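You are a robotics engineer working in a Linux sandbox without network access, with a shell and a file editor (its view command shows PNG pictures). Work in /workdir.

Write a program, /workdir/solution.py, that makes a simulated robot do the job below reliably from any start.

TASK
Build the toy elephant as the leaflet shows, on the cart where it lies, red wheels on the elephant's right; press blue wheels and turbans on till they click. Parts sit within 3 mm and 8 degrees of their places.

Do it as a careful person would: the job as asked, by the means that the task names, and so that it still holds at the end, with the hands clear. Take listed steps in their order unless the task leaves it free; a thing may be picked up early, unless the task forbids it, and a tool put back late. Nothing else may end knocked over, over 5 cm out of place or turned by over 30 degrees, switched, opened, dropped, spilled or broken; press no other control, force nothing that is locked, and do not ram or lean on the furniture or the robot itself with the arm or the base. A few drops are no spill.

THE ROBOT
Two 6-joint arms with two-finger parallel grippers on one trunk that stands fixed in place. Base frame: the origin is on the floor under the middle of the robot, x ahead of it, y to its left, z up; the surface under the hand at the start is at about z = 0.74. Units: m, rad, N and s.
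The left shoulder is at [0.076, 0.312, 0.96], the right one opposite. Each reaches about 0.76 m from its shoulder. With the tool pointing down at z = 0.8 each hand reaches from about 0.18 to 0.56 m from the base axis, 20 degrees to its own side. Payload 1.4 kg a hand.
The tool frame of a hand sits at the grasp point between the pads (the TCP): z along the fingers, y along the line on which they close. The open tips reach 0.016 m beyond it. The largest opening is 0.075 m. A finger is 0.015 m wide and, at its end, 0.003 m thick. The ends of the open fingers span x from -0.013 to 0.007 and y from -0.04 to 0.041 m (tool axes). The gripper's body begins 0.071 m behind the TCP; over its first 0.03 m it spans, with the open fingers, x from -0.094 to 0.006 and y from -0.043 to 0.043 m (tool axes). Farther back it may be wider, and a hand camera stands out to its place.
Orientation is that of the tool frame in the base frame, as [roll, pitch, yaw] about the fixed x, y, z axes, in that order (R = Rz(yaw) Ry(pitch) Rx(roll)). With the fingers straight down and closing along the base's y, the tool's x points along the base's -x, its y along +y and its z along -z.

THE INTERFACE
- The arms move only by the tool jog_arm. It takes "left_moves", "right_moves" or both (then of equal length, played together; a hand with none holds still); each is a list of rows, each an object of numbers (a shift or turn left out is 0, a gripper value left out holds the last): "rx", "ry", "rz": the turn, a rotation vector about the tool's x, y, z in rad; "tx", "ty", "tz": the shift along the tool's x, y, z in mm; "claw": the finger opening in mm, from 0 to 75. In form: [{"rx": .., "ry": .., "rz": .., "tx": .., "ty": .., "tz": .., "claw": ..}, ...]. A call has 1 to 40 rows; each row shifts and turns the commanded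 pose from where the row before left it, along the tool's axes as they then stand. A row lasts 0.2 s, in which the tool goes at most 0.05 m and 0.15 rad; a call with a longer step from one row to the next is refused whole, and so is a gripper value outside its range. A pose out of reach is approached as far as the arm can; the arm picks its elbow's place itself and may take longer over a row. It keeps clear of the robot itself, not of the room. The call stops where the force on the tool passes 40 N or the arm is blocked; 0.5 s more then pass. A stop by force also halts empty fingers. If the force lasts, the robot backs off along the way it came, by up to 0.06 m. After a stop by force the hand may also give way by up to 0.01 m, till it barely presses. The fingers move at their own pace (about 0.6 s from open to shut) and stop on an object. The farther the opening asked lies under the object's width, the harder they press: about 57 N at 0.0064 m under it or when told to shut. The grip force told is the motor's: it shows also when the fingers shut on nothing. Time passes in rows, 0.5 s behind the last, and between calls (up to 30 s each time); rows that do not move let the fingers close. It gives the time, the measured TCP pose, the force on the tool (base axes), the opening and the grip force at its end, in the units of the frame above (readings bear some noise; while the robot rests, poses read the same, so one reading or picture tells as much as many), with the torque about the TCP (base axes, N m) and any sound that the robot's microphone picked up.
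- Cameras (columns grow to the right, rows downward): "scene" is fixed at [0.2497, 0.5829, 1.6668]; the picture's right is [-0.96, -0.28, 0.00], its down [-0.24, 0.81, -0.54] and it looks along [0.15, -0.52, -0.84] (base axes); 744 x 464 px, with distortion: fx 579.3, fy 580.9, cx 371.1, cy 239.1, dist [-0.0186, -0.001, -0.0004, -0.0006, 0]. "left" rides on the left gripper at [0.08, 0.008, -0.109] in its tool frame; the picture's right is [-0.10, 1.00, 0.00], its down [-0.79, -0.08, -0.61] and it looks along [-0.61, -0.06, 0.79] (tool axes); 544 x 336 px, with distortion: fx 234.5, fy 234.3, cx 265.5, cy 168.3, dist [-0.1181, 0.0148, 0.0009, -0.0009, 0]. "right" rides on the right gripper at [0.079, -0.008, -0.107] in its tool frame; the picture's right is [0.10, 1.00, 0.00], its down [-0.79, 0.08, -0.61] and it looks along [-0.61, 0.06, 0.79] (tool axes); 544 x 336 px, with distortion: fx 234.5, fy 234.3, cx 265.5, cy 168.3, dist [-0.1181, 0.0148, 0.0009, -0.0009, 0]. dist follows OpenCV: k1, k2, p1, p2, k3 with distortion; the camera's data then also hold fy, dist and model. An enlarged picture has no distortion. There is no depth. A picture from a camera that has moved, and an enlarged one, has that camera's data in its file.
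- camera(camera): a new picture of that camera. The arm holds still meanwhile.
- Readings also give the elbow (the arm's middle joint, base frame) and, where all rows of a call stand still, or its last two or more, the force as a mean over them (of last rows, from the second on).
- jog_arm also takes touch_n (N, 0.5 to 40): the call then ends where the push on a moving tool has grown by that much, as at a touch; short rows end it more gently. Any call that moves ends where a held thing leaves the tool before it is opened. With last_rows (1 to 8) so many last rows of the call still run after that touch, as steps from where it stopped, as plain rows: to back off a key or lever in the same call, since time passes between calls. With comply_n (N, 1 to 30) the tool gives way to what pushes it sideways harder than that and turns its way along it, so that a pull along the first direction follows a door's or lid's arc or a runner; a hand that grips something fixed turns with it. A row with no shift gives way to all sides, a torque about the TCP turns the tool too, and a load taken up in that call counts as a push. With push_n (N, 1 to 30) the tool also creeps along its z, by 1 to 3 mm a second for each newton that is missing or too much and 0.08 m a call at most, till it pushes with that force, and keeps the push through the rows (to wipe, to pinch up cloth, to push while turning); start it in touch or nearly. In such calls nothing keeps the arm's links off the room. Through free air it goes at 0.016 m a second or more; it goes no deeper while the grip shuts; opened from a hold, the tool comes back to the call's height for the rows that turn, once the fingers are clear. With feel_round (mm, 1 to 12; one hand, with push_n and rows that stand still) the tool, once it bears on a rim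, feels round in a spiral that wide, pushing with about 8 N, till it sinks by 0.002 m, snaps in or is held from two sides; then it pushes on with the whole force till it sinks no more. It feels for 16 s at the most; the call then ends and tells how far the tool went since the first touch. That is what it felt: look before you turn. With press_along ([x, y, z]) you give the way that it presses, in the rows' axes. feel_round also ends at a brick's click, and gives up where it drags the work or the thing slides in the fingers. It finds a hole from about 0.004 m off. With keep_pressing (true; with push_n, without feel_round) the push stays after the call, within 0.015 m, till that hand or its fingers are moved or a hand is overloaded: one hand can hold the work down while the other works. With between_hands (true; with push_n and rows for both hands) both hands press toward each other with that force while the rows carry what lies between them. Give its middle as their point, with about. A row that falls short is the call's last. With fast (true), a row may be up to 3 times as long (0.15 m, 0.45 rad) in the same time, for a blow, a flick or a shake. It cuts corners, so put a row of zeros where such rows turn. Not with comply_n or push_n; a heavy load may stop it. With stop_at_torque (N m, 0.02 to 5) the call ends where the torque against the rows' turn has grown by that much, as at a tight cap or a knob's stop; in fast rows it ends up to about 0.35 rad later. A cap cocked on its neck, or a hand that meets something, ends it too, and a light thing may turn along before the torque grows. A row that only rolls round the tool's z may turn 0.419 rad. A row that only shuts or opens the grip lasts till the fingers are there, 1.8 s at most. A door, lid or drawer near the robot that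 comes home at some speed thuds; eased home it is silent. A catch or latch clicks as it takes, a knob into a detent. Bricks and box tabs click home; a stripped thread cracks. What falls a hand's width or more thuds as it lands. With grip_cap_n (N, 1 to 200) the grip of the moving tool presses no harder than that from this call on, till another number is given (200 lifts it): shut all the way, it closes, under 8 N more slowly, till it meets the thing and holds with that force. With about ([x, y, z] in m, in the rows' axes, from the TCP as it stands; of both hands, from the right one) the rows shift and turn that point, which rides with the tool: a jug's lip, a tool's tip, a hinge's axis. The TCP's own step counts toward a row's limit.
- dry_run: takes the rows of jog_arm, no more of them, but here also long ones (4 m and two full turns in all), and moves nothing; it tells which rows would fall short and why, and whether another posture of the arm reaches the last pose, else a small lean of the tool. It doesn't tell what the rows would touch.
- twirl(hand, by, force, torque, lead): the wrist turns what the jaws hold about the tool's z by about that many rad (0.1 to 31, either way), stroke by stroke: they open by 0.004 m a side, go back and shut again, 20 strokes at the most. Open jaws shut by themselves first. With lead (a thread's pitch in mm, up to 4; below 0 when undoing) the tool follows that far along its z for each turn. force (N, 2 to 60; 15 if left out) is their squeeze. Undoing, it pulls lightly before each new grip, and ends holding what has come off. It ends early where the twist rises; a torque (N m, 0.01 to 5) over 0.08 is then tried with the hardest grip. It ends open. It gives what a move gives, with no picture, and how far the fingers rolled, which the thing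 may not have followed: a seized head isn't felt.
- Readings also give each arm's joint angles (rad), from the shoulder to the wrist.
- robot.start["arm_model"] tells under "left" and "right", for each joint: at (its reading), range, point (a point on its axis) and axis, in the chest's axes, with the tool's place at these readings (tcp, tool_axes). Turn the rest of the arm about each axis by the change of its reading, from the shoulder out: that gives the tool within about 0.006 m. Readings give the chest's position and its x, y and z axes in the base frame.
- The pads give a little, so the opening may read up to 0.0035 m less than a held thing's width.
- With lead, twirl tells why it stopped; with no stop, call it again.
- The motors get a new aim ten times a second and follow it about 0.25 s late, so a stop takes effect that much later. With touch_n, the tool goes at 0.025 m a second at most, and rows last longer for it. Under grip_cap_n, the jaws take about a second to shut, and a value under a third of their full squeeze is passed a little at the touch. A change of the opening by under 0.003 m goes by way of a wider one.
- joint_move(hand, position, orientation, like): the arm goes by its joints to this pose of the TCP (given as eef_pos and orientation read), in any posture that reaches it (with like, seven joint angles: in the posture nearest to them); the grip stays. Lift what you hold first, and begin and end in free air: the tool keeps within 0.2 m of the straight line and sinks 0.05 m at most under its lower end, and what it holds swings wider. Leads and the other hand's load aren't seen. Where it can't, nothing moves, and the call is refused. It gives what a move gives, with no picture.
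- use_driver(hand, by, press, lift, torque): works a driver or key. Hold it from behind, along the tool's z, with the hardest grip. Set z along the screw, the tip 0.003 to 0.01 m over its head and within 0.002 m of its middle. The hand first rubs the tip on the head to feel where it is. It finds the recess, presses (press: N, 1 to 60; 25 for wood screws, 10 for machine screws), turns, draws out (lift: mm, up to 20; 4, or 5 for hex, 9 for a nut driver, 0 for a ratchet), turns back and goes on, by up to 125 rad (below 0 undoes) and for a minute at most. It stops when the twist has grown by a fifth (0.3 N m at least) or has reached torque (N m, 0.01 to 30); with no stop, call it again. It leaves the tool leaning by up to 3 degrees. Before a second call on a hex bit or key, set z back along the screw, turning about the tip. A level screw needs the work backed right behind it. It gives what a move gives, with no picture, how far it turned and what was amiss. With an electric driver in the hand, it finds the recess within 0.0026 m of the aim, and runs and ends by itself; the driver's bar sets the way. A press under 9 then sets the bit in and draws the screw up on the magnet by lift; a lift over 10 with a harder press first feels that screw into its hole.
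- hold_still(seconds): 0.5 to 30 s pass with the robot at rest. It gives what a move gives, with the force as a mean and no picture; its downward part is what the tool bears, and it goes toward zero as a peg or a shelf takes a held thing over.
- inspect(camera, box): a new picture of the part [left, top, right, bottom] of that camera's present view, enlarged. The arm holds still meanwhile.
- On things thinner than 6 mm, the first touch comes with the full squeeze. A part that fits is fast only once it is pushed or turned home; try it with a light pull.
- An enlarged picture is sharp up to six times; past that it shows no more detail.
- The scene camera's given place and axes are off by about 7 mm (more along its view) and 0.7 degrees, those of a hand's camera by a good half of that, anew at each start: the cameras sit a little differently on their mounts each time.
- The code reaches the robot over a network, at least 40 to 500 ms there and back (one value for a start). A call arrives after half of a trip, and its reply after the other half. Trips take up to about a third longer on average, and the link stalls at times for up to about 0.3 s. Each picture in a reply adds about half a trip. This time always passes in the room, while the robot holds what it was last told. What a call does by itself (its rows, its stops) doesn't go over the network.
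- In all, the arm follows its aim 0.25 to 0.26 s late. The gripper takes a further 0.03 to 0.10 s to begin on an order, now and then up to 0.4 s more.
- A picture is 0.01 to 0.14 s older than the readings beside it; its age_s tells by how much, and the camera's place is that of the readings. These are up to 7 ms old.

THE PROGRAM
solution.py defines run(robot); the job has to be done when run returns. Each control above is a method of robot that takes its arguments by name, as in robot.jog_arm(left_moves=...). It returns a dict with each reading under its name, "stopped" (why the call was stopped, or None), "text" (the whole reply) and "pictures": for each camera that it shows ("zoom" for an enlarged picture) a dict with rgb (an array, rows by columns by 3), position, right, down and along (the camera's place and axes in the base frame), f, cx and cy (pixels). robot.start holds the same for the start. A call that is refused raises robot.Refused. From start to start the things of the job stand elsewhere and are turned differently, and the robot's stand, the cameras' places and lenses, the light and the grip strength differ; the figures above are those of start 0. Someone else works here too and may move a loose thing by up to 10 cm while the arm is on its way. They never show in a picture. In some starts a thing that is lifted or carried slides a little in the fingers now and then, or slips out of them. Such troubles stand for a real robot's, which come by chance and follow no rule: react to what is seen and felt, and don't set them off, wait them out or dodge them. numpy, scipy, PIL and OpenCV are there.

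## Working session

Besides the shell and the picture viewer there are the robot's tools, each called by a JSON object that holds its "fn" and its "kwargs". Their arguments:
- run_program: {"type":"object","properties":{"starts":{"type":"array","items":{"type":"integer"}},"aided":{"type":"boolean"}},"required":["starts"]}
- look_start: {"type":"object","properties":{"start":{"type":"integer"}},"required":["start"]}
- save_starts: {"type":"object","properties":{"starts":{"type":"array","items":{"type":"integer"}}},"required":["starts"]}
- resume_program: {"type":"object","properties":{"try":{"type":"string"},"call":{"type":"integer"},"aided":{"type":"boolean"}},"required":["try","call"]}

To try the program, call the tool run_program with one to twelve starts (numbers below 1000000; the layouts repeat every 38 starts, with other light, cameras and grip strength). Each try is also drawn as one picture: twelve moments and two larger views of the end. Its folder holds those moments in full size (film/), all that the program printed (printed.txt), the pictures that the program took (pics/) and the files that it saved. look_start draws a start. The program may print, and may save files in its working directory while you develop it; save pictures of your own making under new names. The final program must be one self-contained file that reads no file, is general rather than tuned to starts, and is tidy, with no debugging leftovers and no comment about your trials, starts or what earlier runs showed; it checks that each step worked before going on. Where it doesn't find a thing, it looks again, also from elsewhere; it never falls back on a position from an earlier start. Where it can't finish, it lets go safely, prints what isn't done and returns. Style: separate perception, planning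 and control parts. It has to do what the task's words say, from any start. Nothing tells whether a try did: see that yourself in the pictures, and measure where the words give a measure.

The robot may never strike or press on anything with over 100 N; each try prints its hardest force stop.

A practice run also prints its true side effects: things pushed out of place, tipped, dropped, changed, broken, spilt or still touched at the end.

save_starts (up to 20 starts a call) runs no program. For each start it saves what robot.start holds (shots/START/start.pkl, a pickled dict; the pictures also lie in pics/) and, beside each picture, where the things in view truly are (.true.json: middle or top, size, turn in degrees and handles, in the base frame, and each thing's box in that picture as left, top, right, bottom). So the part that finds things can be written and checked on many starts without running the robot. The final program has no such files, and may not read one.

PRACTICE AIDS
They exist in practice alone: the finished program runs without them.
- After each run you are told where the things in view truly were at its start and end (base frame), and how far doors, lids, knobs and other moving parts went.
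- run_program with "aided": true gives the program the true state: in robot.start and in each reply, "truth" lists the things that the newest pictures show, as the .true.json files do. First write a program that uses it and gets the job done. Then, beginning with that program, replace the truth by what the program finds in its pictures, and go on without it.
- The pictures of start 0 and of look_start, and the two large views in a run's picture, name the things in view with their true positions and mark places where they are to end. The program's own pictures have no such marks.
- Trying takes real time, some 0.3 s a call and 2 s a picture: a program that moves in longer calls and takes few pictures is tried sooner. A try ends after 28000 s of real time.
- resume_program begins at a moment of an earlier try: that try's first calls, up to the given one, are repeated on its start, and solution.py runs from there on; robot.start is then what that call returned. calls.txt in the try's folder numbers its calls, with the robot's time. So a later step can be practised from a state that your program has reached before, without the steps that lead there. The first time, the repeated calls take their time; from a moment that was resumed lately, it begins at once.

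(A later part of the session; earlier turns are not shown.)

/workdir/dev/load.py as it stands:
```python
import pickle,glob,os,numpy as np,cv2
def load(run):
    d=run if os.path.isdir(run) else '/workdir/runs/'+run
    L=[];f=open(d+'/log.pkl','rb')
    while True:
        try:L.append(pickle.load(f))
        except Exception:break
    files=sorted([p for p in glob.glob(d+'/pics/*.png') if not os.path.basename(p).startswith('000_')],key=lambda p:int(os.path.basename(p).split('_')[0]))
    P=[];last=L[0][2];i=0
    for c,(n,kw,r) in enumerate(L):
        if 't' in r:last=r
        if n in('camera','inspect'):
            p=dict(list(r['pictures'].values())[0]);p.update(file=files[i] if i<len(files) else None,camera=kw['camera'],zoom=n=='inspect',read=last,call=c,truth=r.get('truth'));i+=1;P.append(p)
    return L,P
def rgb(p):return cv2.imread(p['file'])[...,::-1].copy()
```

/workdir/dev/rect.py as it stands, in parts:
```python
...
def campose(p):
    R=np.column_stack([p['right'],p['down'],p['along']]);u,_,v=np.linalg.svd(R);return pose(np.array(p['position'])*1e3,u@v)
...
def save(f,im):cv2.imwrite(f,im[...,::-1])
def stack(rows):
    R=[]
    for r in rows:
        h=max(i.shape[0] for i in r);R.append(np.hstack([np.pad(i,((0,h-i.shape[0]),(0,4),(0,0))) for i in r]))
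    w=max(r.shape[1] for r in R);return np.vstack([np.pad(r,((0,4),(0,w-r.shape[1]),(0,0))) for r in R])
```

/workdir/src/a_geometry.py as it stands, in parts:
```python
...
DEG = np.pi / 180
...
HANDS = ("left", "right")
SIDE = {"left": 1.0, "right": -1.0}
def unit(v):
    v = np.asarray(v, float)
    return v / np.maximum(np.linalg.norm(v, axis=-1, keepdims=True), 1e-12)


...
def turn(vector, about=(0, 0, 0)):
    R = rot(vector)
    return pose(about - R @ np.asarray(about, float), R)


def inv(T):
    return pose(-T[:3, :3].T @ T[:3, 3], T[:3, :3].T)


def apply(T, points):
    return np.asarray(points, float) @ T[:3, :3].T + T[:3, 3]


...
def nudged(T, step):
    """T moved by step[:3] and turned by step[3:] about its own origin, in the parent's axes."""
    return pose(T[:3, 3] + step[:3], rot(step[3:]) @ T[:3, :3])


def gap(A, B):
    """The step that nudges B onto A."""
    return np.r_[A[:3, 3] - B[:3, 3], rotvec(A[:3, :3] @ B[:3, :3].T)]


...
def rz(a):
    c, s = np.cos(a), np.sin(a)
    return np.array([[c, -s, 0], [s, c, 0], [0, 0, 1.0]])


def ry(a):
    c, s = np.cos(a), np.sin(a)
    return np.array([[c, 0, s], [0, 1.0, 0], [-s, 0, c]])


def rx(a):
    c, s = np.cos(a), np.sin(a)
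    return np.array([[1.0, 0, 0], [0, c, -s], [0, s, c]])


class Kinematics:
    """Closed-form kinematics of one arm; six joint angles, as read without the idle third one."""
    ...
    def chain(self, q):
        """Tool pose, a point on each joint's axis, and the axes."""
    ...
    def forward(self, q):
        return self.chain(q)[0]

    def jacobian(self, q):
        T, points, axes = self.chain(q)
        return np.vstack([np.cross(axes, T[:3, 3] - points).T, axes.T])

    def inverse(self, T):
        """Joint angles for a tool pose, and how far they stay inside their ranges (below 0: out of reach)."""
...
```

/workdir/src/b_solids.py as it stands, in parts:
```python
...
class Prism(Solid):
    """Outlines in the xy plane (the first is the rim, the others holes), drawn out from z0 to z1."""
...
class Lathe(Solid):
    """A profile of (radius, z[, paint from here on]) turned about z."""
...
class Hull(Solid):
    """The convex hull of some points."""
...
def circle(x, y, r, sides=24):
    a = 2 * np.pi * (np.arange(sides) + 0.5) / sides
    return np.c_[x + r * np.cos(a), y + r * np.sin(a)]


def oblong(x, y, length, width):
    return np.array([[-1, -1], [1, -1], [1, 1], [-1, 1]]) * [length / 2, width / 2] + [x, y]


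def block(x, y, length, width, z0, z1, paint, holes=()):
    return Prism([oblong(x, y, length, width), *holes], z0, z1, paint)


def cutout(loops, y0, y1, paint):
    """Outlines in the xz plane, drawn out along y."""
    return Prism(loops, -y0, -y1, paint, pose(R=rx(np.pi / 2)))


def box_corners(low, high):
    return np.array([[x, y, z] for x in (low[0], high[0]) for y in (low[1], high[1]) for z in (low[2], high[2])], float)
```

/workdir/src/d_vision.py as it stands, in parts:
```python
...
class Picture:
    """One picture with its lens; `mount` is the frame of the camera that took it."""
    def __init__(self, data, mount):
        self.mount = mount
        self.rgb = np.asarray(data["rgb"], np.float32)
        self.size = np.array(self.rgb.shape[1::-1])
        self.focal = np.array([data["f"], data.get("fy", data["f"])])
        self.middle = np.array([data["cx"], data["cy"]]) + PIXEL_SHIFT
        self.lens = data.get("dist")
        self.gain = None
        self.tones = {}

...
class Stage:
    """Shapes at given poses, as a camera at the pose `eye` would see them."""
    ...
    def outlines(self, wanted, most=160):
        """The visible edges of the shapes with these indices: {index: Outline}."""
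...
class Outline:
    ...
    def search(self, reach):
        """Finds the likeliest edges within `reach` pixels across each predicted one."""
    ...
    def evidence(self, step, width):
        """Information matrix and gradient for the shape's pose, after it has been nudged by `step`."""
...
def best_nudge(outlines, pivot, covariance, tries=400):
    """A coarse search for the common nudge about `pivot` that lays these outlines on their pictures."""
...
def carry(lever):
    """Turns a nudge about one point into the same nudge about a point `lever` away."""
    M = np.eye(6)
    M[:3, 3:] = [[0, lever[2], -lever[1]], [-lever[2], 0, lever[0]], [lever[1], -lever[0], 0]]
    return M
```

```bash
cd /workdir; sed -i 's/ + PIXEL_SHIFT/ - 0.5/' src/d_vision.py
cat > src/c_shapes.tpl <<'E'


# ======================================================================
# The kit: shapes of the parts and of the holders screwed to the table
# ======================================================================

def holder_shapes():
    """The cradle and the three racks, measured from the middle of the cradle's foot."""
    cradle = [block(0, 0, $cr_l=132$, $cr_w=54$, 0, $deck0=39.6$, "brown")]
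    for side in (-1, 1):
        cradle += [block(0, $ch_y=35$ * side, $ch_l=60$, $ch_w=9$, 0, $ch_h=49$, "brown"),
                   block(0, $ft_y=49$ * side, $ch_l$, 20, 0, $ft_h=5$, "brown")]
    axle_rack = [block($ar_x=-75$, $ar_y=200$, $ar_l=141$, $ar_w=114$, 0, $ar_h=14$, "brown",
                       [oblong(x, 238, $sl_l=40$, $sl_w=14.4$) for x in (-115, -35)])]
    for x in (-115, -35):
        fork = [(-$fk_x=12$, 12), ($fk_x$, 12), ($fk_x$, $fk_h=31$), ($fk_i=6$, $fk_h$), ($fk_i$, 22), (-$fk_i$, 22), (-$fk_i$, $fk_h$), (-$fk_x$, $fk_h$)]
        axle_rack.append(cutout([np.add(fork, (x, 0))], $fk_y0=178$, $fk_y1=188$, "brown"))
    wheel_rack = [block($wr_x=-75$, $wr_y=-150$, $wr_l=140$, $wr_w=40$, 0, $wr_h=14$, "brown",
                        [oblong(x, -150, $sl_l$, $sl_w$) for x in (-115, -35)])]
    ear_rack = [block($er_x=100$, $er_y=-215$, $er_w=36$, $er_l=150$, 0, $er_h=18$, "brown",
                      [oblong(100, -187, 8.4, 80), circle(100, $er_hy=-270$, $er_hr=5$)])]
    return cradle, axle_rack, wheel_rack, ear_rack


def cart_shape():
    holes = [oblong($pk_x=33$ * end, 0, $pk_l=27.5$, $pk_w=29.4$) for end in (-1, 1)]
    holes += [circle($gh_x=113.5$ * end, 0, $gh_r=9.9$) for end in (-1, 1)]
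    shape = [block(0, 0, 256, $deck_w=60$, $deck0$, $deck1=46$, "pine"), block(0, 0, 256, $deck_w$, $deck1$, $deck2=53.6$, "pine", holes)]
    for x in (-$ax_x=80$, $ax_x$):
        shape.append(cutout([oblong(x, $bb_z=30$, $bb_l=26$, 22), circle(x, $ax_z=27.5$, $ax_r=6$, 16)], -$bb_y=28$, $bb_y$, "pine"))
    return shape


def wheel_shape(paint, hub):
    face = [($wh_r1=12$, 6.5, "yellow"), ($wh_r2=15$, 6.5, paint), ($wh_r3=21.8$, 6.5), ($wh_r=23.5$, $wh_z=4.8$)]
    back = [($wh_r$, $wh_z$), ($wh_r3$, 6.5), ($wh_r2$, 6.5, "yellow"), ($wh_r1$, 6.5, paint), (hub, 6.5), (hub, -6.5)]
    return Lathe([(hub, -6.5, paint)] + [(r, -z, *rest) for r, z, *rest in face] + back)


def axle_shape():
    return [wheel_shape("red", $sh_r=5.25$),
            Lathe([(0, -6.5, "beech"), ($sh_r$, -6.5), ($sh_r$, $sh_z=69$), ($st_r=3.6$, $sh_z2=70$), ($st_r$, $st_z=81.5$), (2.6, $st_z2=82.5$), (0, $st_z2$)])]


def figure_shape(paint, peg):
    body = [(0, 0, paint), (8, 0), ($fg_r=9$, 1), ($fg_r$, $fg_b0=14$, "yellow"), ($fg_r$, $fg_b1=17$, paint), ($fg_r$, $fg_z1=21$),
            ($fg_r2=8$, 25.5), ($fg_r3=5.5$, 28.5)]
    head = [($hd_r=7.7$ * np.cos(a), $hd_z=36.3$ + $hd_r$ * np.sin(a), "beech") for a in np.arange(-54, 91, 18) * DEG]
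    if peg:
        head = head[:-2] + [($pg_r=3$, 43.3), ($pg_r$, $pg_z=46.8$), (2.3, $pg_z2=47.5$), (0, $pg_z2$)]
    return [Lathe(body + head)]


def turban_shape():
    return [Lathe([(0, 5, "orange"), (3.2, 5), (3.2, 0), ($tb_r0=9$, 0), ($tb_r=10.5$, $tb_z0=2$), ($tb_r$, $tb_z1=4$, "white"), ($tb_r$, $tb_z2=7$, "orange"),
                   ($tb_r$, $tb_z3=10$), (8, $tb_z4=13$), (4, $tb_z5=15.2$), (0, $tb_z6=16$)])]


def parasol_shape():
    return [Lathe([(0, 0, "beech"), (3, 0), ($ps_r=4$, 1), ($ps_r$, $ps_z0=70$)]),
            Lathe([(0, $ps_z0$, "yellow"), ($ps_r0=25$, $ps_z0$), ($ps_r1=28$, $ps_z1=74$, "orange"), ($ps_r2=27$, $ps_z2=77$), (17, $ps_z3=84$),
                   ($kn_r=6.5$, $ps_z4=89$), ($kn_r$, $kn_z=101$), (4.5, $kn_z2=103$), (0, $kn_z2$)])]


def elephant_shape():
    """Its origin lies on the ground between the feet; the trunk points along +x."""
    side = [(-$ft_o=46$, 0), (-$ft_i=20$, 0), (-$ft_i$, 24), (-$el_a=17.5$, 29.5), (-12, $el_b=32$), (12, $el_b$), ($el_a$, 29.5), ($ft_i$, 24), ($ft_i$, 0),
            ($ft_o$, 0), ($ft_o$, 43), (49, $el_c=46$), (64, $el_d=48$), (70, $el_e=52$), ($el_f=72.5$, 50), ($el_g=72.5$, 30), ($el_h=75$, 24),
            (81, $el_i=19.5$), (87, $el_j=19.5$), ($el_k=93.5$, 24), ($el_l=94.5$, 28), (90.5, $el_m=31.5$), (86.5, $el_n=28.5$), ($el_o=84.5$, 31),
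            ($el_p=84.5$, 38), ($el_q=93$, 77), ($el_r=92.5$, 83), ($el_s=86$, 94), (81, $el_t=99.5$), (74, $el_top=102$), ($sl_1=54.5$, $el_top$),
            ($sl_1$, $sl_z=78$), ($sl_0=46.2$, $sl_z$), ($sl_0$, $el_top$), ($el_u=39$, $el_v=100$), ($el_w=32.5$, $el_back=88$), (-37, $el_back$), (-42.5, $el_x=85$),
            ($el_y=-50.5$, 74), ($el_z=-52.3$, 67), (-$ft_o$, $el_aa=36$)]
    peg = np.vstack([np.c_[oblong($peg_x=-4$, 0, width, width), np.full(4, z)]
                     for width, z in (($peg_w=9$, 87), ($peg_w$, $peg_z=99$), ($peg_w2=6.6$, $peg_z2=100.5$))])
    tusk = [($tk_a=62.5$, $tk_b=63$), ($tk_c=66.5$, $tk_d=55$), ($tk_e=81$, $tk_f=52$), ($tk_g=88$, $tk_h=57$), ($tk_i=78$, $tk_j=57.5$)]
    return [cutout([side], -$el_hw=14$, $el_hw$, "grey"), Hull(peg, "beech"), cutout([tusk], -14.1, 14.1, "white"),
            cutout([circle($ey_x=75$, $ey_z=82$, $ey_r=4.2$, 12)], -14.1, 14.1, "white"),
            cutout([circle($ey_x$, $ey_z$, $ey_r2=2.1$, 12)], -14.2, 14.2, "black")]


def ears_shape():
    half = [($ea_n=14.7$, $ea_z=24$), ($ea_n$, $ea_a=6$), ($ea_b=21$, 0), ($ea_c=31$, 0), ($ea_d=39$, 7), ($ea_e=43$, 17), ($ea_f=45$, 30), ($ea_g=44.5$, 40),
            ($ea_h=41$, 47.5), (36, $ea_i=51.5$), (29, $ea_j=53$), (21, $ea_k=51$), (10, $ea_l=45.5$), (4, $ea_m=44$)]
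    return [cutout([half + [(-x, z) for x, z in half[::-1]]], -$ea_t=3.5$, $ea_t$, "pink")]


def saddle_shape():
    half = [($sd_i=14.7$, $sd_z=34$), ($sd_i$, 0), ($sd_o=19.6$, 0), ($sd_o$, $sd_z$)]
    walls = [Prism([np.multiply(half, (side, 1))], -$sd_l=27$, $sd_l$, "red", pose(R=np.column_stack([Y, Z, X])))
             for side in (-1, 1)]
    return [block(0, 0, 2 * $sd_l$, 2 * $sd_o$, $sd_z$, $sd_h=40$, "red", [oblong(0, 0, $sd_q=10.4$, $sd_q$)])] + walls


def seat_shape():
    holes = [circle(-$se_x=22.5$, 0, $se_r=9.9$), circle($se_x$, 0, $se_r$), circle(0, 0, $se_r2=4.7$, 16)]
    return [block(0, 0, $se_l=70$, $se_w=34$, 0, 8, "yellow", [oblong(0, 0, 10.4, 10.4)]),
            block(0, 0, $se_l$, $se_w$, 8, $se_z=10$, "yellow"), block(0, 0, $se_l$, $se_w$, $se_z$, $se_h=22$, "yellow", holes)]


SHAPES = {"cart": cart_shape(), "axle": axle_shape(), "wheel": [wheel_shape("blue", $wh_hub=4$)],
          "elephant": elephant_shape(), "ears": ears_shape(), "saddle": saddle_shape(), "seat": seat_shape(),
          "rider": figure_shape("blue", True), "turban": turban_shape(), "parasol": parasol_shape(),
          "guard": figure_shape("green", False)}


def finger_shape(side):
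    """One finger in the tool's axes, its pad on the plane y = 0."""
    tip = [($f_x0=5.5$, 0, $f_z0=16$), ($f_x1=5.5$, $f_y0=3$, $f_z0$), ($f_x2=-1$, 0, $f_z0$), ($f_x2$, $f_y0$, $f_z0$)]
    neck = [($f_x3=6$, 0, -8), ($f_x4=6$, $f_y1=4$, -8), ($f_x5=-14$, 0, -8), ($f_x6=-14$, $f_y2=7$, -8)]
    root = [($f_x7=6$, $f_y5=2$, -64), ($f_x8=5$, $f_y3=9$, -64), ($f_x9=-80$, $f_y6=2$, -64), (-70, $f_y7=25$, -64), (-25, $f_y4=28$, -64)]
    return [Hull(np.multiply(points, (1, side, 1))) for points in (tip + neck, neck + root)]


FINGERS = {side: finger_shape(side) for side in (-1, 1)}
E
cat > dev/build.py <<'E'
import re,json,os,glob,sys
W='/workdir/'
def defaults():
    t=open(W+'src/c_shapes.tpl').read()
    d={k:float(v) for k,v in re.findall(r'\$(\w+)=([-\d.]+)\$',t)}
    if os.path.exists(W+'dev/shape.json'):d.update({k:v for k,v in json.load(open(W+'dev/shape.json')).items() if k in d})
    return d
def shapes(d=None,nd=1):
    d=d or defaults()
    return re.sub(r'\$(\w+)(=[-\d.]+)?\$',lambda m:('%g'%round(d[m[1]],nd)),open(W+'src/c_shapes.tpl').read())
def source(upto='z'):
    s=''
    for f in sorted(glob.glob(W+'src/[a-z]_*')):
        if os.path.basename(f)[0]>upto:break
        s+=shapes() if f.endswith('tpl') else open(f).read()
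    return s
E
cat > src/e_belief.py <<'E'


# ======================================================================
# Perception: one Gaussian belief over cameras, arms and parts
# ======================================================================

def variances(shift, angle):
    """A pose covariance from spreads in mm and degrees (one number each, or one for each axis)."""
    return np.diag(np.r_[np.ones(3) * shift, np.ones(3) * angle * DEG] ** 2)


def both_turned(R):
    return np.kron(np.eye(2), R)


class Frame:
    """Something whose pose in its parent is being estimated."""

    def __init__(self, belief, T, covariance, parent=None, shape=None):
        self.belief, self.shape = belief, shape
        self.slots = belief.enrol(self, 6)
        self.put(T, covariance, parent)

    def put(self, T, covariance, parent=None):
        self.T, self.parent = T, parent
        self.belief.reset(self.slots, covariance)

    def loosen(self, covariance):
        self.belief.P[self.slots, self.slots] += covariance

    def locate(self, x):
        """The pose in the base frame for the correction x, and its derivative."""
        T = nudged(self.T, x[self.slots])
        if self.parent is None:
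            J = np.zeros((6, len(x)))
            J[:, self.slots] = np.eye(6)
            return T, J
        above, J = self.parent.locate(x)
        T = above @ T
        J = carry(T[:3, 3] - above[:3, 3]) @ J
        J[:, self.slots] = both_turned(above[:3, :3])
        return T, J

    def accept(self, x):
        self.T = nudged(self.T, x[self.slots])

    @property
    def pose(self):
        return self.T if self.parent is None else self.parent.pose @ self.T


class Belief:
    """An iterated Kalman filter whose measurements are the edges of known shapes in pictures."""

    def __init__(self):
        self.P, self.members = np.zeros((0, 0)), []

    def enrol(self, member, size):
        self.members.append(member)
        self.P = np.pad(self.P, (0, size))
        return slice(len(self.P) - size, len(self.P))

    def reset(self, slots, covariance):
        self.P[slots], self.P[:, slots] = 0, 0
        self.P[slots, slots] = covariance

    def between(self, frame, other, x=None):
        """Both poses, and how `frame` moves as seen from `other` (in base axes) with the correction."""
        x = np.zeros(len(self.P)) if x is None else x
        (T, J), (eye, eye_J) = frame.locate(x), other.locate(x)
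        return T, eye, J - carry(T[:3, 3] - eye[:3, 3]) @ eye_J

    def doubt(self, frame, other):
        J = self.between(frame, other)[2]
        return J @ self.P @ J.T

    def solve(self, x, factors):
        """The best correction and its covariance, given (derivative, information, gradient) triples at x."""
        H = sum(J.T @ info @ J for J, info, _ in factors)
        b = sum(J.T @ pull for J, _, pull in factors) + H @ x
        used = np.flatnonzero(H.any(0))
        gain = self.P[:, used] @ np.linalg.inv(np.eye(len(used)) + H[np.ix_(used, used)] @ self.P[np.ix_(used, used)])
        P = self.P - gain @ H[used] @ self.P
        return gain @ b[used], (P + P.T) / 2

    def predict(self, pictures, present, wanted, x):
        """(frame, outline, derivative) for each of the wanted frames that each picture should show."""
        placed = [(frame.shape, frame.locate(x)[0]) for frame in present]
        indices = [present.index(frame) for frame in wanted]
        views = []
        for picture in pictures:
            for i, outline in Stage(picture, picture.mount.locate(x)[0], placed).outlines(indices).items():
                views.append((present[i], outline, self.between(present[i], picture.mount, x)[2]))
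        return views

    def roughly(self, pictures, present, group, x, P):
        """A factor from a coarse search for a group of frames that move as one, or None if not called for."""
        views = self.predict(pictures[:1], present, group, x)
        if not views:
            return None
        _, main, J = max(views, key=lambda view: len(view[1].points))
        if main.doubt(J @ P @ J.T) < 2.5:
            return None
        pivot = main.T[:3, 3]
        step, _ = best_nudge([o for _, o, _ in views], pivot, J @ P @ J.T)
        slopes = np.vstack([o.jacobian @ carry(o.T[:3, 3] - pivot) / (1.5 + 0.5 * o.scale) for _, o, _ in views])
        info = 6 * slopes.T @ slopes / len(slopes)
        return J, info, info @ (step + J @ x)

    def fit(self, pictures, present, wanted, groups=()):
        """Fits the pictures without changing the belief; see adopt()."""
        x, P, hints, views = np.zeros(len(self.P)), self.P, [], []
        for group in groups:
            hint = self.roughly(pictures, present, group, x, P)
            if hint is not None:
                hints.append(hint)
                x, P = self.solve(0 * x, hints)
        for _ in range(4):
            views = self.predict(pictures, present, wanted, x)
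            if not views:
                break
            start, widths = x, [min(o.doubt(J @ P @ J.T), 10) + o.noise for _, o, J in views]
            for (_, o, _), width in zip(views, widths):
                o.search(3 * width + 2)
            for shrink in (1.5, 1, 0.7, 0.45, 0.3, 0.2, 0.1, 0.1):
                x, P = self.solve(x, [(J, *o.evidence(J @ (x - start), shrink * width))
                                      for (_, o, J), width in zip(views, widths)])
            moved = np.outer(x - start, x - start)
            if max(o.doubt(J @ moved @ J.T) / (1 + 0.5 * o.scale) for _, o, J in views) < 1.5:
                break
            P = P + 0.1 * moved
        return Fit(x, P, views)

    def adopt(self, fit):
        self.P = fit.P
        for member in self.members:
            member.accept(fit.x)


class Fit:
    def __init__(self, x, P, views):
        self.x, self.P, self.views = x, P, views

    def count(self, *frames):
        return sum(len(o.points) for frame, o, _ in self.views if frame in frames)

    def support(self, *frames):
        """The share of these frames' predicted edges that the pictures bear out."""
        return sum(o.weights.sum() for frame, o, _ in self.views if frame in frames) / max(self.count(*frames), 1)
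E
cat > dev/off.py <<'E'
import sys,json,pickle,time;sys.path[:0]=['/workdir/dev']
import os;os.environ['OPENBLAS_NUM_THREADS']='1'
from rect import *
import build
exec(compile(build.source('e'),'lib','exec'),globals())
np.set_printoptions(precision=2,suppress=True,linewidth=200)
def readpose(r,h):return pose(np.array(r[h+'_eef_pos'])*1e3,Rotation.from_euler('xyz',r[h+'_orientation']).as_matrix())
def nominal_mount(h):
    s=SIDE[h];z=unit([-80,-8*s,104]);z=unit([-.6094,-.0598*s,.7906]);x=np.array([-.0975*s,.9952,0]);x=unit(x-z*(x@z))
    return pose([80,8*s,-109],np.column_stack([x,np.cross(z,x),z]))
def truthpose(t):
    k=t['name'].split()[-1];c=np.array(t['centre'])*1e3;R=rz(t['yaw']*DEG)
    if k=='axle':return k,pose([c[0],c[1]+38,767.5],rx(np.pi/2))
    if k=='wheel':return k,pose([c[0],c[1],767.5],rx(np.pi/2))
    if k=='ears':return k,pose([c[0],c[1],744],R)
    if k=='elephant':return k,pose([c[0],c[1],740]-R[:,0]*21.2,R)
    if k=='parasol':return k,None
    return k,pose([c[0],c[1],740],R)
def overlay(pic,views,sc=1):
    im=cv2.resize(np.clip(pic.rgb,0,255).astype(np.uint8),None,fx=sc,fy=sc,interpolation=cv2.INTER_CUBIC)
    for f,o,J in views:
        if o.picture is not pic:continue
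        w=getattr(o,'weights',np.zeros(len(o.pixels)))
        for u,k in zip(o.pixels,w):
            cv2.circle(im,tuple(int(v) for v in np.round(((u+.5)*sc-.5)*16)),14,(0,255,0) if k>.5 else (255,0,255),-1,cv2.LINE_AA,4)
    return im
class W:
    def __init__(s,truth):
        B=s.B=Belief();e=[t for t in truth if t['name']=='elephant ears'][0]['centre']
        s.C=np.array([e[0]*1e3-100,e[1]*1e3+187,740])
        s.lay=Frame(B,pose(s.C),variances(0,0));s.hold=[Frame(B,pose(),variances(0,0),s.lay,h) for h in holder_shapes()]
        for i,f in enumerate(s.hold):f.kind=i
        s.cart=Frame(B,pose(),variances((.3,.3,.01),(.01,.01,.2)),s.lay,SHAPES['cart']);s.cart.kind='cart';s.parts=[]
        for t in truth:
            k,T=truthpose(t)
            if k=='parasol':s.parasol=t
            if k not in SHAPES or k=='cart' or T is None:continue
            cov=variances((.5,.5,0),(0,0,.7))
            if k in('axle','wheel','ears'):cov=variances(.4,1)
            f=Frame(B,T,cov,None,SHAPES[k]);f.kind=k;s.parts.append(f)
        s.all=s.hold+[s.cart]+s.parts
E
cat > dev/t1.py <<'E'
from off import *
out=[]
for s in (0,12):
    L,P=load(f'006_start{s}');w=W(L[0][2]['truth']);B=w.B
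    S=[p for p in P if p['camera']=='scene']
    cam=Frame(B,campose(S[0]),variances(6,.6))
    pics=[Picture(dict(p,rgb=rgb(p)),cam) for p in S]
    t=time.time();f=B.fit(pics[:1],w.all,w.all,[w.all]);B.adopt(f);print(time.time()-t,f.x[cam.slots]*[1,1,1,57,57,57],f.support(*w.all))
    t=time.time();f=B.fit(pics[1:],w.all,w.all);B.adopt(f);print(time.time()-t,f.x[cam.slots]*[1,1,1,57,57,57],[(a.kind,round(float(f.support(a)),2)) for a in w.all])
    f=B.fit(pics,w.all,w.all)
    print(np.array([p.gain for p in pics[:4]]))
    out+=[overlay(pics[i],f.views) for i in ([1] if s==0 else [1,5,7])]
save('../tmp/a.png',stack([out[:2],out[2:]]))
E
cd dev; python3 t1.py
```

```text
0.18497204780578613 [ 0.95 -1.88 -5.57 -0.02 -0.28  0.15] 0.6899833246010245
0.2741658687591553 [ 0.12 -2.   -0.63  0.1   0.01  0.04] [(0, 0.6), (1, 0.37), (2, 0.42), (3, 0.44), ('cart', 0.71), ('axle', 0.79), ('axle', 0.73), ('elephant', 0.56), ('ears', 0.64), ('saddle', 0.44), ('seat', 0.0), ('rider', 0.67), ('guard', 0.66), ('rider', 0.66), ('guard', 0.56), ('wheel', 0.69), ('wheel', 0.71), ('turban', 0.87), ('turban', 0.87)]
[[1.04 1.01 0.97]
 [1.29 1.26 1.21]
 [1.33 1.3  1.23]
 [1.23 1.2  1.16]]
0.21361279487609863 [-0.65 -8.85  2.29  0.62 -0.11  0.43] 0.7311392048636997
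0.7866241931915283 [ 0.24 -2.58  1.8   0.18  0.08  0.07] [(0, 0.61), (1, 0.42), (2, 0.42), (3, 0.35), ('cart', 0.65), ('axle', 0.79), ('axle', 0.79), ('elephant', 0.63), ('ears', 0.64), ('saddle', 0.67), ('seat', 0.79), ('rider', 0.69), ('guard', 0.61), ('rider', 0.65), ('guard', 0.71), ('wheel', 0.69), ('wheel', 0.72), ('turban', 0.83), ('turban', 0.78)]
[[1.1  1.   0.97]
 [1.15 1.04 0.99]
 [1.18 1.06 0.99]
 [1.12 1.02 0.97]]
```

View /workdir/tmp/a.png

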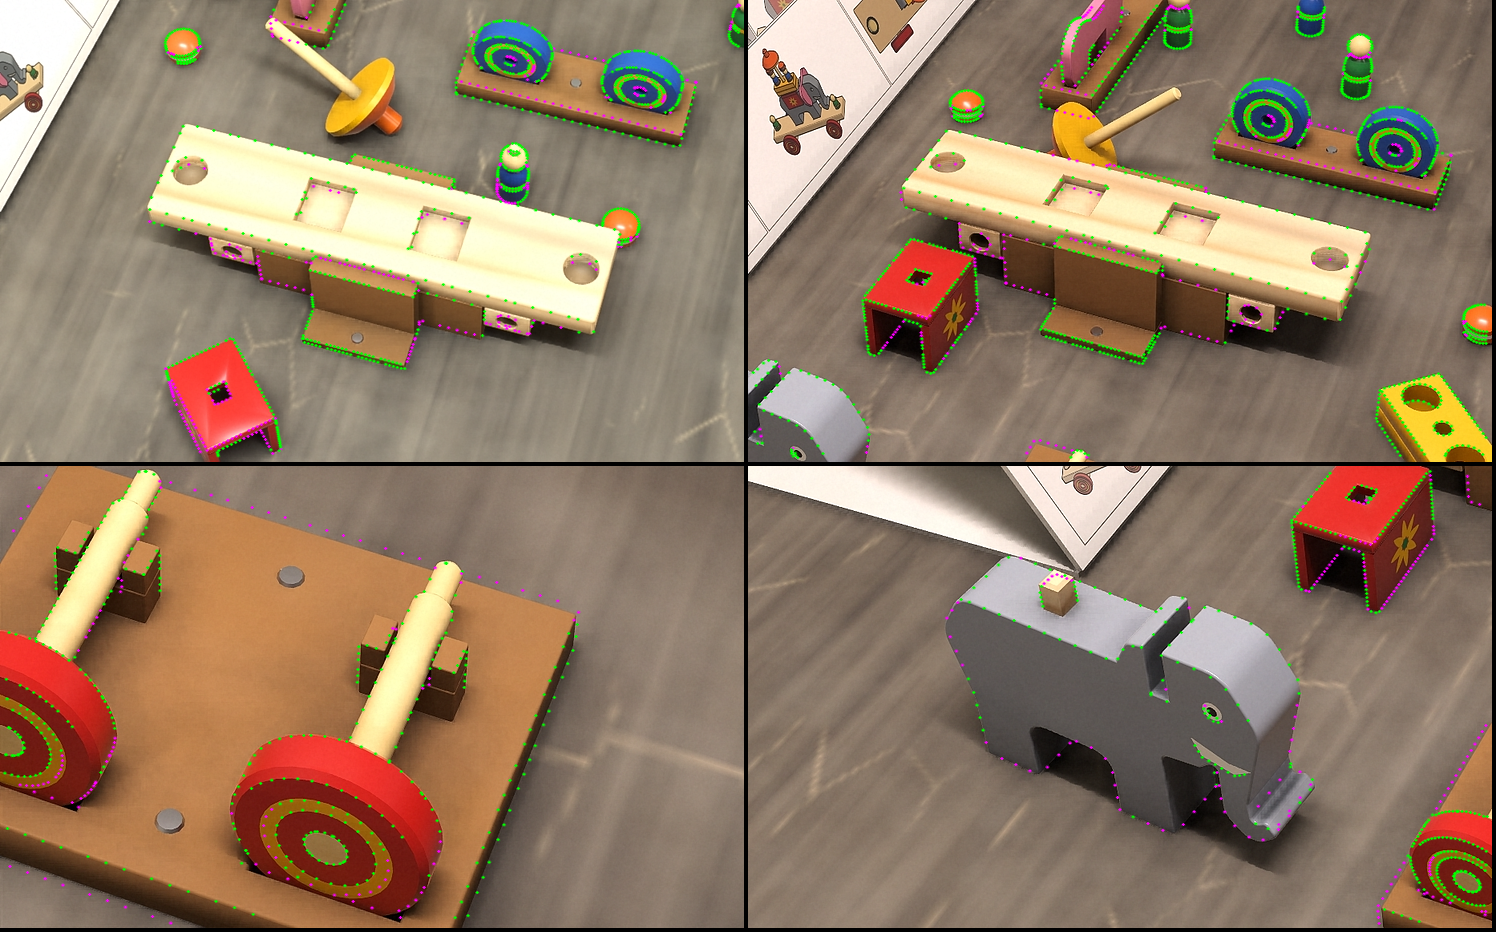

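```bash
cd /workdir/dev; echo '{"ar_l":140,"ar_w":110,"ar_h":12,"wr_h":12,"er_h":16,"deck1":48}' > shape.json
cat >> off.py <<'E'
def add_parasol(w,pics):
    c=np.array(w.parasol['centre'])*1e3;best=None
    f=Frame(w.B,pose(),variances(1,3),None,SHAPES['parasol']);f.kind='parasol';w.all.append(f);w.parts.append(f)
    for a in range(0,360,15):
        R=rz(a*DEG)@ry(129*DEG);T=pose(c-R[:,2]*51.5,R)
        o=Stage(pics[0],pics[0].mount.pose,[(f.shape,T)]).outlines([0])[0]
        st,sc=best_nudge([o],c,variances(1,(1,1,6)),100)
        if best is None or sc>best[0]:best=(sc,pose(st[:3])@turn(st[3:],c)@T)
    f.put(best[1],variances(2,2))
def fingers(B,tool,wd=75):
    out=[]
    for s in (-1,1):
        f=Frame(B,pose([0,s*wd/2,0]),variances(0,0),tool,FINGERS[s]);f.kind=('f',s);out.append(f)
    out.append(Frame(B,pose(),variances(0,0),tool,[Hull(box_corners((-94,-55,-110),(8,55,-60)))]));out[-1].kind='palm'
    return out
def setup(run):
    L,P=load(run);w=W(L[0][2]['truth']);B=w.B
    S=[p for p in P if p['camera']=='scene']
    w.cam=cam=Frame(B,campose(S[0]),variances(6,.6))
    w.pics=pics=[Picture(dict(p,rgb=rgb(p)),cam) for p in S]
    B.adopt(B.fit(pics[:1],w.all,w.all,[w.all]))
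    add_parasol(w,pics);cam.loosen(variances(1,.1))
    B.adopt(B.fit(pics[1:],w.all,w.all))
    return L,P,w
E
cat > t2.py <<'E'
from off import *
for s in sys.argv[1:]:
    L,P,w=setup(f'006_start{s}');B=w.B;res=[]
    tool=Frame(B,pose(),variances(0,0));cam=Frame(B,pose(),variances(0,0),tool);fg=fingers(B,tool)
    t=time.time()
    for i in list(range(8,44))+list(range(52,88)):
        p=P[i];h=p['camera'];T=readpose(p['read'],h)
        tool.put(T,variances(7,2.5));cam.put(nominal_mount(h),variances(0,0),tool)
        pic=Picture(dict(p,rgb=rgb(p)),cam)
        f=B.fit([pic],w.all+fg,w.all,[w.all])
        res.append(dict(i=i,h=h,T=T,read=p['read'],given=campose(p),cam=cam.locate(f.x)[0],x=f.x[tool.slots],P=f.P[tool.slots,tool.slots],sup=f.support(*w.all),n=f.count(*w.all)))
        if s=='0' and i%4==0:print(i,h,f.x[tool.slots]*[1,1,1,57.3,57.3,57.3],np.sqrt(np.diag(res[-1]['P']))*[1,1,1,57.3,57.3,57.3],round(res[-1]['sup'],2),res[-1]['n'])
    print(s,time.time()-t,np.sort([r['sup'] for r in res])[[0,1,2,4,8,16,36,70]])
    pickle.dump(res,open(f'../tmp/arm{s}.pkl','wb'))
E
python3 t2.py 0 2 & python3 t2.py 6 12; wait
```

```text
8 left [-3.64  3.46  0.72  1.02 -3.44  1.52] [0.39 0.42 0.29 0.17 0.13 0.08] 0.56 455
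12 left [-2.7  -0.26 -0.26  0.1  -3.47  1.16] [0.23 0.18 0.14 0.06 0.1  0.03] 0.68 996
16 left [ 2.21  1.32  2.49  0.88 -3.35  1.5 ] [0.45 0.28 0.3  0.08 0.11 0.04] 0.58 707
20 left [ 0.29 -1.85  0.12 -0.3  -3.48  1.5 ] [0.26 0.23 0.29 0.07 0.12 0.04] 0.57 792
24 left [-0.35 -2.9  -0.55 -0.38 -3.36  1.56] [0.23 0.23 0.21 0.06 0.08 0.04] 0.68 868
28 left [ 1.75 -4.23  0.94 -0.22 -3.41  1.55] [0.56 0.35 0.35 0.1  0.14 0.06] 0.66 698
32 left [-2.64 -0.57 -0.59  0.01 -3.57  1.23] [0.34 0.26 0.16 0.06 0.1  0.03] 0.7 936
36 left [-3.38 -0.56  2.96 -0.31 -4.    1.23] [0.42 0.45 0.4  0.13 0.12 0.08] 0.65 644
40 left [ 2.37 -0.39  3.63  0.81 -3.68  1.36] [0.43 0.24 0.27 0.09 0.14 0.06] 0.63 560
52 right [  2.64 -13.2    6.17  -0.34   2.55   0.99] [0.51 0.45 0.57 0.1  0.13 0.07] 0.6 678
56 right [ -1.24 -12.91   6.9   -0.96   2.92   1.1 ] [0.38 0.23 0.41 0.06 0.13 0.04] 0.68 870
60 right [-4.78 -9.63  7.14  0.48  2.48  0.95] [0.48 0.24 0.44 0.06 0.12 0.04] 0.64 848
64 right [-6.74 -1.19  7.33 -0.11  2.77  1.27] [0.29 0.31 0.29 0.09 0.09 0.04] 0.69 711
68 right [  2.4  -13.52   5.19  -0.17   2.97   1.02] [0.43 0.27 0.3  0.08 0.12 0.05] 0.68 794
72 right [ -5.83 -10.3    7.03   0.51   2.54   0.91] [0.29 0.16 0.25 0.04 0.09 0.03] 0.59 1079
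76 right [-6.81 -6.92  7.98  0.07  2.79  1.23] [0.28 0.18 0.3  0.05 0.09 0.04] 0.6 946
80 right [-5.53 -9.06  6.87  0.35  2.41  1.21] [0.26 0.15 0.23 0.04 0.08 0.03] 0.6 1058
84 right [  1.4  -14.81   6.94  -0.99   2.83   1.04] [0.44 0.35 0.54 0.09 0.14 0.05] 0.65 730
0 11.324898481369019 [0.55 0.56 0.57 0.58 0.59 0.61 0.65 0.76]
2 10.806745529174805 [0.53 0.53 0.53 0.54 0.56 0.58 0.61 0.74]
6 10.885031938552856 [0.57 0.58 0.59 0.59 0.61 0.63 0.67 0.75]
12 11.70240306854248 [0.53 0.53 0.54 0.56 0.58 0.61 0.64 0.73]
```

```bash
cd /workdir/dev; cat > t3.py <<'E'
from off import *
def gravity(k,q):
    T,pts,ax=k.chain(q)
    coms=[(1,(pts[1]+pts[2])/2,1.47),(2,(pts[2]+pts[3])/2,0.98),(3,pts[4],0.47),(4,pts[4]+35*T[:3,2],.4),(5,pts[4]+85*T[:3,2],.5)]
    return np.array([sum(ax[j]@np.cross(c-pts[j],-9.81e-3*m*Z) for l,c,m in coms if l>=j) for j in range(6)])
def design(s,h,kinds):
    R=[r for r in pickle.load(open(f'../tmp/arm{s}.pkl','rb')) if r['h']==h];k=Kinematics(h);A=[];y=[];Wt=[];qp=None
    for r in R:
        q,_=k.inverse(r['T']);J=k.jacobian(q);T=r['T'];_,pts,ax=k.chain(q);g=gravity(k,q)
        e=apply(T,nominal_mount(h)[:3,3])
        if qp is None:d=np.zeros(6)
        else:d=np.sign(q-k.inverse(nudged(T,.05*gap(qp,T)))[0])
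        qp=T
        c={'off':J*2*DEG,'mount':carry(T[:3,3]-e)@both_turned(T[:3,:3])*[3,3,3,.006,.006,.006],'flex':J*g*.3*DEG,'gs':J*np.tanh(g/.02)*.3*DEG,'dir':J*d*.2*DEG,
           'base':carry(T[:3,3]-k.base)*[3,3,3,.01,.01,.01],'scale':J*(q-[0,.4,1.6,1,1.57,0])*.01,
           'len':np.vstack([np.c_[unit(pts[2]-pts[1]),unit(pts[3]-pts[2]),unit(pts[4]-pts[3])]*2,np.zeros((3,3))]),
           'tool':both_turned(T[:3,:3])*[3,3,3,.04,.04,.04]}
        # second order term removed by linearising about the mean error
        A.append(np.hstack([c[n] for n in kinds]));y.append(r['x']);Wt.append(np.linalg.cholesky(np.linalg.inv(r['P']+variances(.2,.05))).T)
    return np.array(A),np.array(y),np.array(Wt)
if __name__=='__main__':
  for kinds in [['off','mount'],['off','mount','flex'],['off','mount','base'],['off','mount','flex','base'],['off','mount','flex','base','gs'],['off','mount','flex','base','dir'],['off','mount','flex','base','scale'],['off','mount','flex','base','len'],['off','mount','flex','base','tool'],['off','mount','flex','base','gs','dir','scale','len','tool']]:
    E=[];X2=[]
    for s in (0,2,6,12):
        for h in HANDS:
            A,y,Wt=design(s,h,kinds);a=(Wt@A).reshape(-1,A.shape[2]);b=(Wt@y[...,None]).ravel()
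            th=np.linalg.solve(a.T@a+np.eye(a.shape[1]),a.T@b);E.append(y-A@th);X2.append(np.mean((a@th-b)**2))
            if kinds[-1] in('gs',) :print('   ',s,h,np.round(th,1))
    print(kinds,np.sqrt((np.vstack(E)**2).mean(0))*[1,1,1,57.3,57.3,57.3],np.array(X2))
E
python3 t3.py
```

```text
['off', 'mount'] [2.17 2.3  1.77 0.33 0.42 0.18] [46.57 23.83 86.61 14.01 44.32 16.04 10.51 12.41]
['off', 'mount', 'flex'] [1.54 2.23 1.17 0.3  0.37 0.17] [22.09 20.94 54.64 13.17 24.83 14.42  8.52 11.42]
['off', 'mount', 'base'] [0.61 0.92 0.59 0.19 0.19 0.15] [4.76 4.61 7.99 4.04 4.8  4.21 4.85 4.45]
['off', 'mount', 'flex', 'base'] [0.56 0.75 0.55 0.14 0.15 0.15] [3.31 3.02 5.91 3.05 3.6  2.96 3.35 3.45]
    0 left [ 0.1 -0.2  0.3 -1.8  0.5  0.7  0.   1.2  0.2  0.3  1.  -0.4  0.   0.2  0.1  1.4  0.9 -0.  -4.2 -0.2  0.9 -0.  -1.3 -0.   0.  -0.   0.   0.2  0.4 -0. ]
    0 right [-0.3 -0.1  0.5  1.3 -1.  -0.9  2.4 -0.6 -2.4  0.3 -0.3 -0.1  0.   0.2 -0.8  2.7  1.9  0.   3.3 -0.1 -1.3 -0.2 -1.3 -0.1  0.  -0.   0.1  0.2  0.3  0. ]
    2 left [ 0.2 -0.1 -0.1  2.2  0.5 -0.6 -0.3 -0.9  0.3 -0.9 -1.5  0.3  0.   0.2  0.2  2.9  0.6  0.   5.8 -0.6 -1.   0.7 -1.1 -0.   0.  -0.  -0.  -0.1  0.4  0. ]
    2 right [-0.1 -0.   0.6  0.3  0.  -0.5  1.1  1.  -1.6 -1.  -1.3 -0.4  0.   0.2 -0.3  1.8  1.8 -0.   1.5  0.7 -0.5  0.2 -1.9 -0.   0.  -0.   0.1  0.1  0.3 -0. ]
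    6 left [-0.3  0.2  0.1 -1.6 -1.  -0.8  0.1 -0.1 -0.1 -0.1  0.2  0.2  0.   0.2  0.1  1.6  0.  -0.  -4.  -0.2  1.1  1.1 -2.   0.1  0.   0.   0.   0.1  0.6 -0. ]
    6 right [-0.  -0.1  0.4  0.6 -0.1 -1.4 -0.3 -1.3  0.3 -0.2  0.6  0.1  0.   0.2 -0.4  2.2  1.6 -0.   2.   0.7 -0.9  0.2 -1.6 -0.   0.  -0.   0.1  0.1  0.3 -0. ]
    12 left [ 0.1 -0.   0.3  0.1  0.2 -0.8 -2.1  0.4  1.5 -0.1 -0.1  0.   0.   0.2  0.   2.1  2.1 -0.   1.  -0.4  0.4  0.1 -1.4 -0.   0.  -0.   0.   0.1  0.2 -0. ]
    12 right [-0.1 -0.4  0.4  0.5 -0.3  2.1 -1.3 -0.1  0.8  0.8  0.3  0.4  0.   0.2 -0.1  1.2  0.4 -0.   2.1 -0.9 -0.9 -0.1 -0.8 -0.   0.  -0.1  0.1  0.2  0.4 -0. ]
['off', 'mount', 'flex', 'base', 'gs'] [0.55 0.74 0.55 0.14 0.15 0.15] [3.14 2.94 5.72 3.01 3.24 2.91 3.33 3.27]
['off', 'mount', 'flex', 'base', 'dir'] [0.48 0.55 0.5  0.14 0.14 0.09] [1.37 1.79 3.72 1.84 1.73 1.27 1.33 1.98]
['off', 'mount', 'flex', 'base', 'scale'] [0.53 0.74 0.47 0.14 0.14 0.13] [3.03 2.45 5.28 2.83 3.29 2.44 2.97 2.96]
['off', 'mount', 'flex', 'base', 'len'] [0.54 0.75 0.55 0.14 0.15 0.15] [3.29 2.9  5.85 3.02 3.57 2.88 3.29 3.4 ]
['off', 'mount', 'flex', 'base', 'tool'] [0.56 0.75 0.55 0.14 0.15 0.15] [3.31 3.03 5.91 3.05 3.6  2.96 3.35 3.45]
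['off', 'mount', 'flex', 'base', 'gs', 'dir', 'scale', 'len', 'tool'] [0.46 0.53 0.45 0.13 0.14 0.08] [1.22 1.5  2.91 1.75 1.44 1.11 1.24 1.62]
```

```bash
cd /workdir/dev; cat > t4.py <<'E'
from t3 import *
SG={'off':[2*DEG]*6,'mount':[3,3,3,.006,.006,.006],'flex':[.5*DEG]*6,'gs':[.3*DEG]*6,'dir':[.2*DEG]*6,'bt':[12,12,12],'br':[.01]*3,'scale':[.01]*6,'tool':[10,10,10,.04,.04,.04],'len':[2]*3,'lat':[.5*DEG]*3}
def prep(s,h,tag='arm'):
    R=[r for r in pickle.load(open(f'../tmp/{tag}{s}.pkl','rb')) if r['h']==h];k=Kinematics(h);qp=None
    for r in R:
        T=r['T'];r['q']=q=k.inverse(T)[0];r['g']=gravity(k,q);d=np.zeros(6)
        if qp is not None:
            Q=np.array([k.inverse(nudged(qp,t*gap(T,qp)))[0] for t in np.linspace(0,1,40)])
            for dq in np.diff(Q,axis=0):d=np.clip(d+dq/.005,-1,1)
        r['d']=d;qp=T;r['W']=np.linalg.cholesky(np.linalg.inv(r['P']+variances(.2,.05))).T;r['true']=nudged(T,r['x'])
    return R[1:],k
def model(r,k,h,p):
    z=lambda n,m=6:p.get(n,np.zeros(m))
    q=r['q']+z('off')+z('flex')*r['g']+z('gs')*np.tanh(r['g']/.05)+z('dir')*r['d']+z('scale')*(r['q']-[0,.4,1.6,1,1.57,0])
    k.UPPER,k.FORE,k.WRIST=np.array([Kinematics.UPPER,Kinematics.FORE,Kinematics.WRIST])+z('len',3)
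    M=nominal_mount(h)
    return pose(z('bt',3))@turn(z('br',3),k.base)@k.forward(q)@nudged(np.eye(4),z('tool'))@nudged(M,z('mount'))@inv(M)
def fitm(R,k,h,kinds):
    def un(x):
        p={};i=0
        for n in kinds:p[n]=x[i:i+len(SG[n])]*SG[n];i+=len(SG[n])
        return p
    def res(x):
        p=un(x);return np.array([gap(r['true'],model(r,k,h,p)) for r in R])
    f=lambda x:np.r_[np.concatenate([r['W']@e for r,e in zip(R,res(x))]),x]
    o=least_squares(f,np.zeros(sum(len(SG[n]) for n in kinds)),max_nfev=6,x_scale=10)
    return un(o.x),res(o.x),np.mean(o.fun[:6*len(R)]**2)
if __name__=='__main__':
  D={(s,h):prep(s,h) for s in (0,2,6,12) for h in HANDS}
  b=['off','mount','flex','bt','dir']
  for kinds in [b,b+['br'],b+['gs'],b+['scale'],b+['len'],['off','mount','flex','tool','dir']]:
    E=[];X2=[]
    for (s,h),(R,k) in D.items():
        p,e,x2=fitm(R,k,h,kinds);E.append(e);X2.append(x2)
        if kinds==b:print('  ',s,h[0],'off',p['off']/DEG,'fl',p['flex'][1:5]/DEG,'dir',p['dir']/DEG,'bt',p['bt'],'m',p['mount'][:3])
    print(kinds,np.sqrt((np.vstack(E)**2).mean(0))*[1,1,1,57.3,57.3,57.3],np.array(X2))
E
python3 t4.py
```

```text
   0 l off [ 0.14 -1.22  0.73 -3.53  1.2   1.32] fl [ 0.08 -0.02  0.42  0.44] dir [-0.12 -0.03 -0.03 -0.03 -0.03 -0.05] bt [-12.62  -1.44   0.62] m [-0.17  3.3  -0.92]
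   0 r off [-0.61 -0.51  0.62  2.42 -1.69 -1.81] fl [ 0.06 -0.14  0.57  0.22] dir [-0.09  0.   -0.01 -0.02 -0.06 -0.05] bt [ 9.69 -0.8  -3.55] m [ 7.32 -1.23 -8.22]
   2 l off [ 0.32 -0.93  0.51  4.47  1.3  -1.2 ] fl [ 0.08 -0.11  0.85  0.69] dir [-0.12 -0.05 -0.02 -0.04 -0.03 -0.06] bt [17.73 -2.1  -5.04] m [-1.35 -3.36 -0.14]
   2 r off [-0.01 -0.91  0.7   0.47  0.4  -0.93] fl [ 0.06  0.03  0.01 -0.16] dir [-0.1  -0.01 -0.01 -0.01 -0.05 -0.04] bt [ 5.25  1.97 -1.59] m [ 3.39  3.26 -7.3 ]
   6 l off [-0.61 -0.99  1.61 -3.24 -1.44 -1.77] fl [ 0.07 -0.2   0.84  0.7 ] dir [-0.1  -0.07 -0.08 -0.01 -0.03 -0.08] bt [-10.68  -1.29   1.81] m [-0.16 -1.12 -1.57]
   6 r off [ 0.   -0.69  0.23  1.09  0.22 -2.82] fl [ 0.06  0.01  0.21 -0.04] dir [-0.12 -0.   -0.01 -0.02 -0.05 -0.05] bt [ 6.19  1.77 -3.17] m [-0.59 -3.82 -1.1 ]
   12 l off [ 0.2  -0.89  1.21  0.47  0.68 -1.67] fl [ 0.05 -0.18  0.75  0.66] dir [-0.13  0.06  0.01 -0.03 -0.05 -0.04] bt [ 3.51 -1.94 -1.4 ] m [-6.31  1.06  3.05]
   12 r off [ 0.01 -0.4   0.16  1.23 -0.31  4.24] fl [ 0.05 -0.03  0.4   0.35] dir [-0.13 -0.01  0.04 -0.02 -0.09  0.  ] bt [ 5.12 -4.3  -1.51] m [-3.5  -0.22  2.68]
['off', 'mount', 'flex', 'bt', 'dir'] [0.69 0.64 0.88 0.22 0.21 0.09] [2.41 4.16 6.54 5.22 9.98 3.63 3.03 2.28]
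['off', 'mount', 'flex', 'bt', 'dir', 'br'] [0.49 0.52 0.48 0.13 0.14 0.08] [1.23 1.75 3.75 1.7  1.67 1.24 1.19 1.62]
['off', 'mount', 'flex', 'bt', 'dir', 'gs'] [0.68 0.64 0.88 0.22 0.21 0.09] [2.34 3.92 6.52 5.01 9.91 3.46 3.02 2.19]
['off', 'mount', 'flex', 'bt', 'dir', 'scale'] [0.68 0.65 0.85 0.22 0.21 0.09] [2.39 4.04 5.93 4.93 9.83 3.49 2.95 2.2 ]
['off', 'mount', 'flex', 'bt', 'dir', 'len'] [0.65 0.66 0.88 0.22 0.2  0.09] [2.31 4.01 6.37 5.14 9.81 3.49 2.9  2.22]
['off', 'mount', 'flex', 'tool', 'dir'] [1.4  1.91 1.16 0.29 0.36 0.18] [21.   13.78 41.66  8.24 23.23  7.85  4.6   8.12]
```

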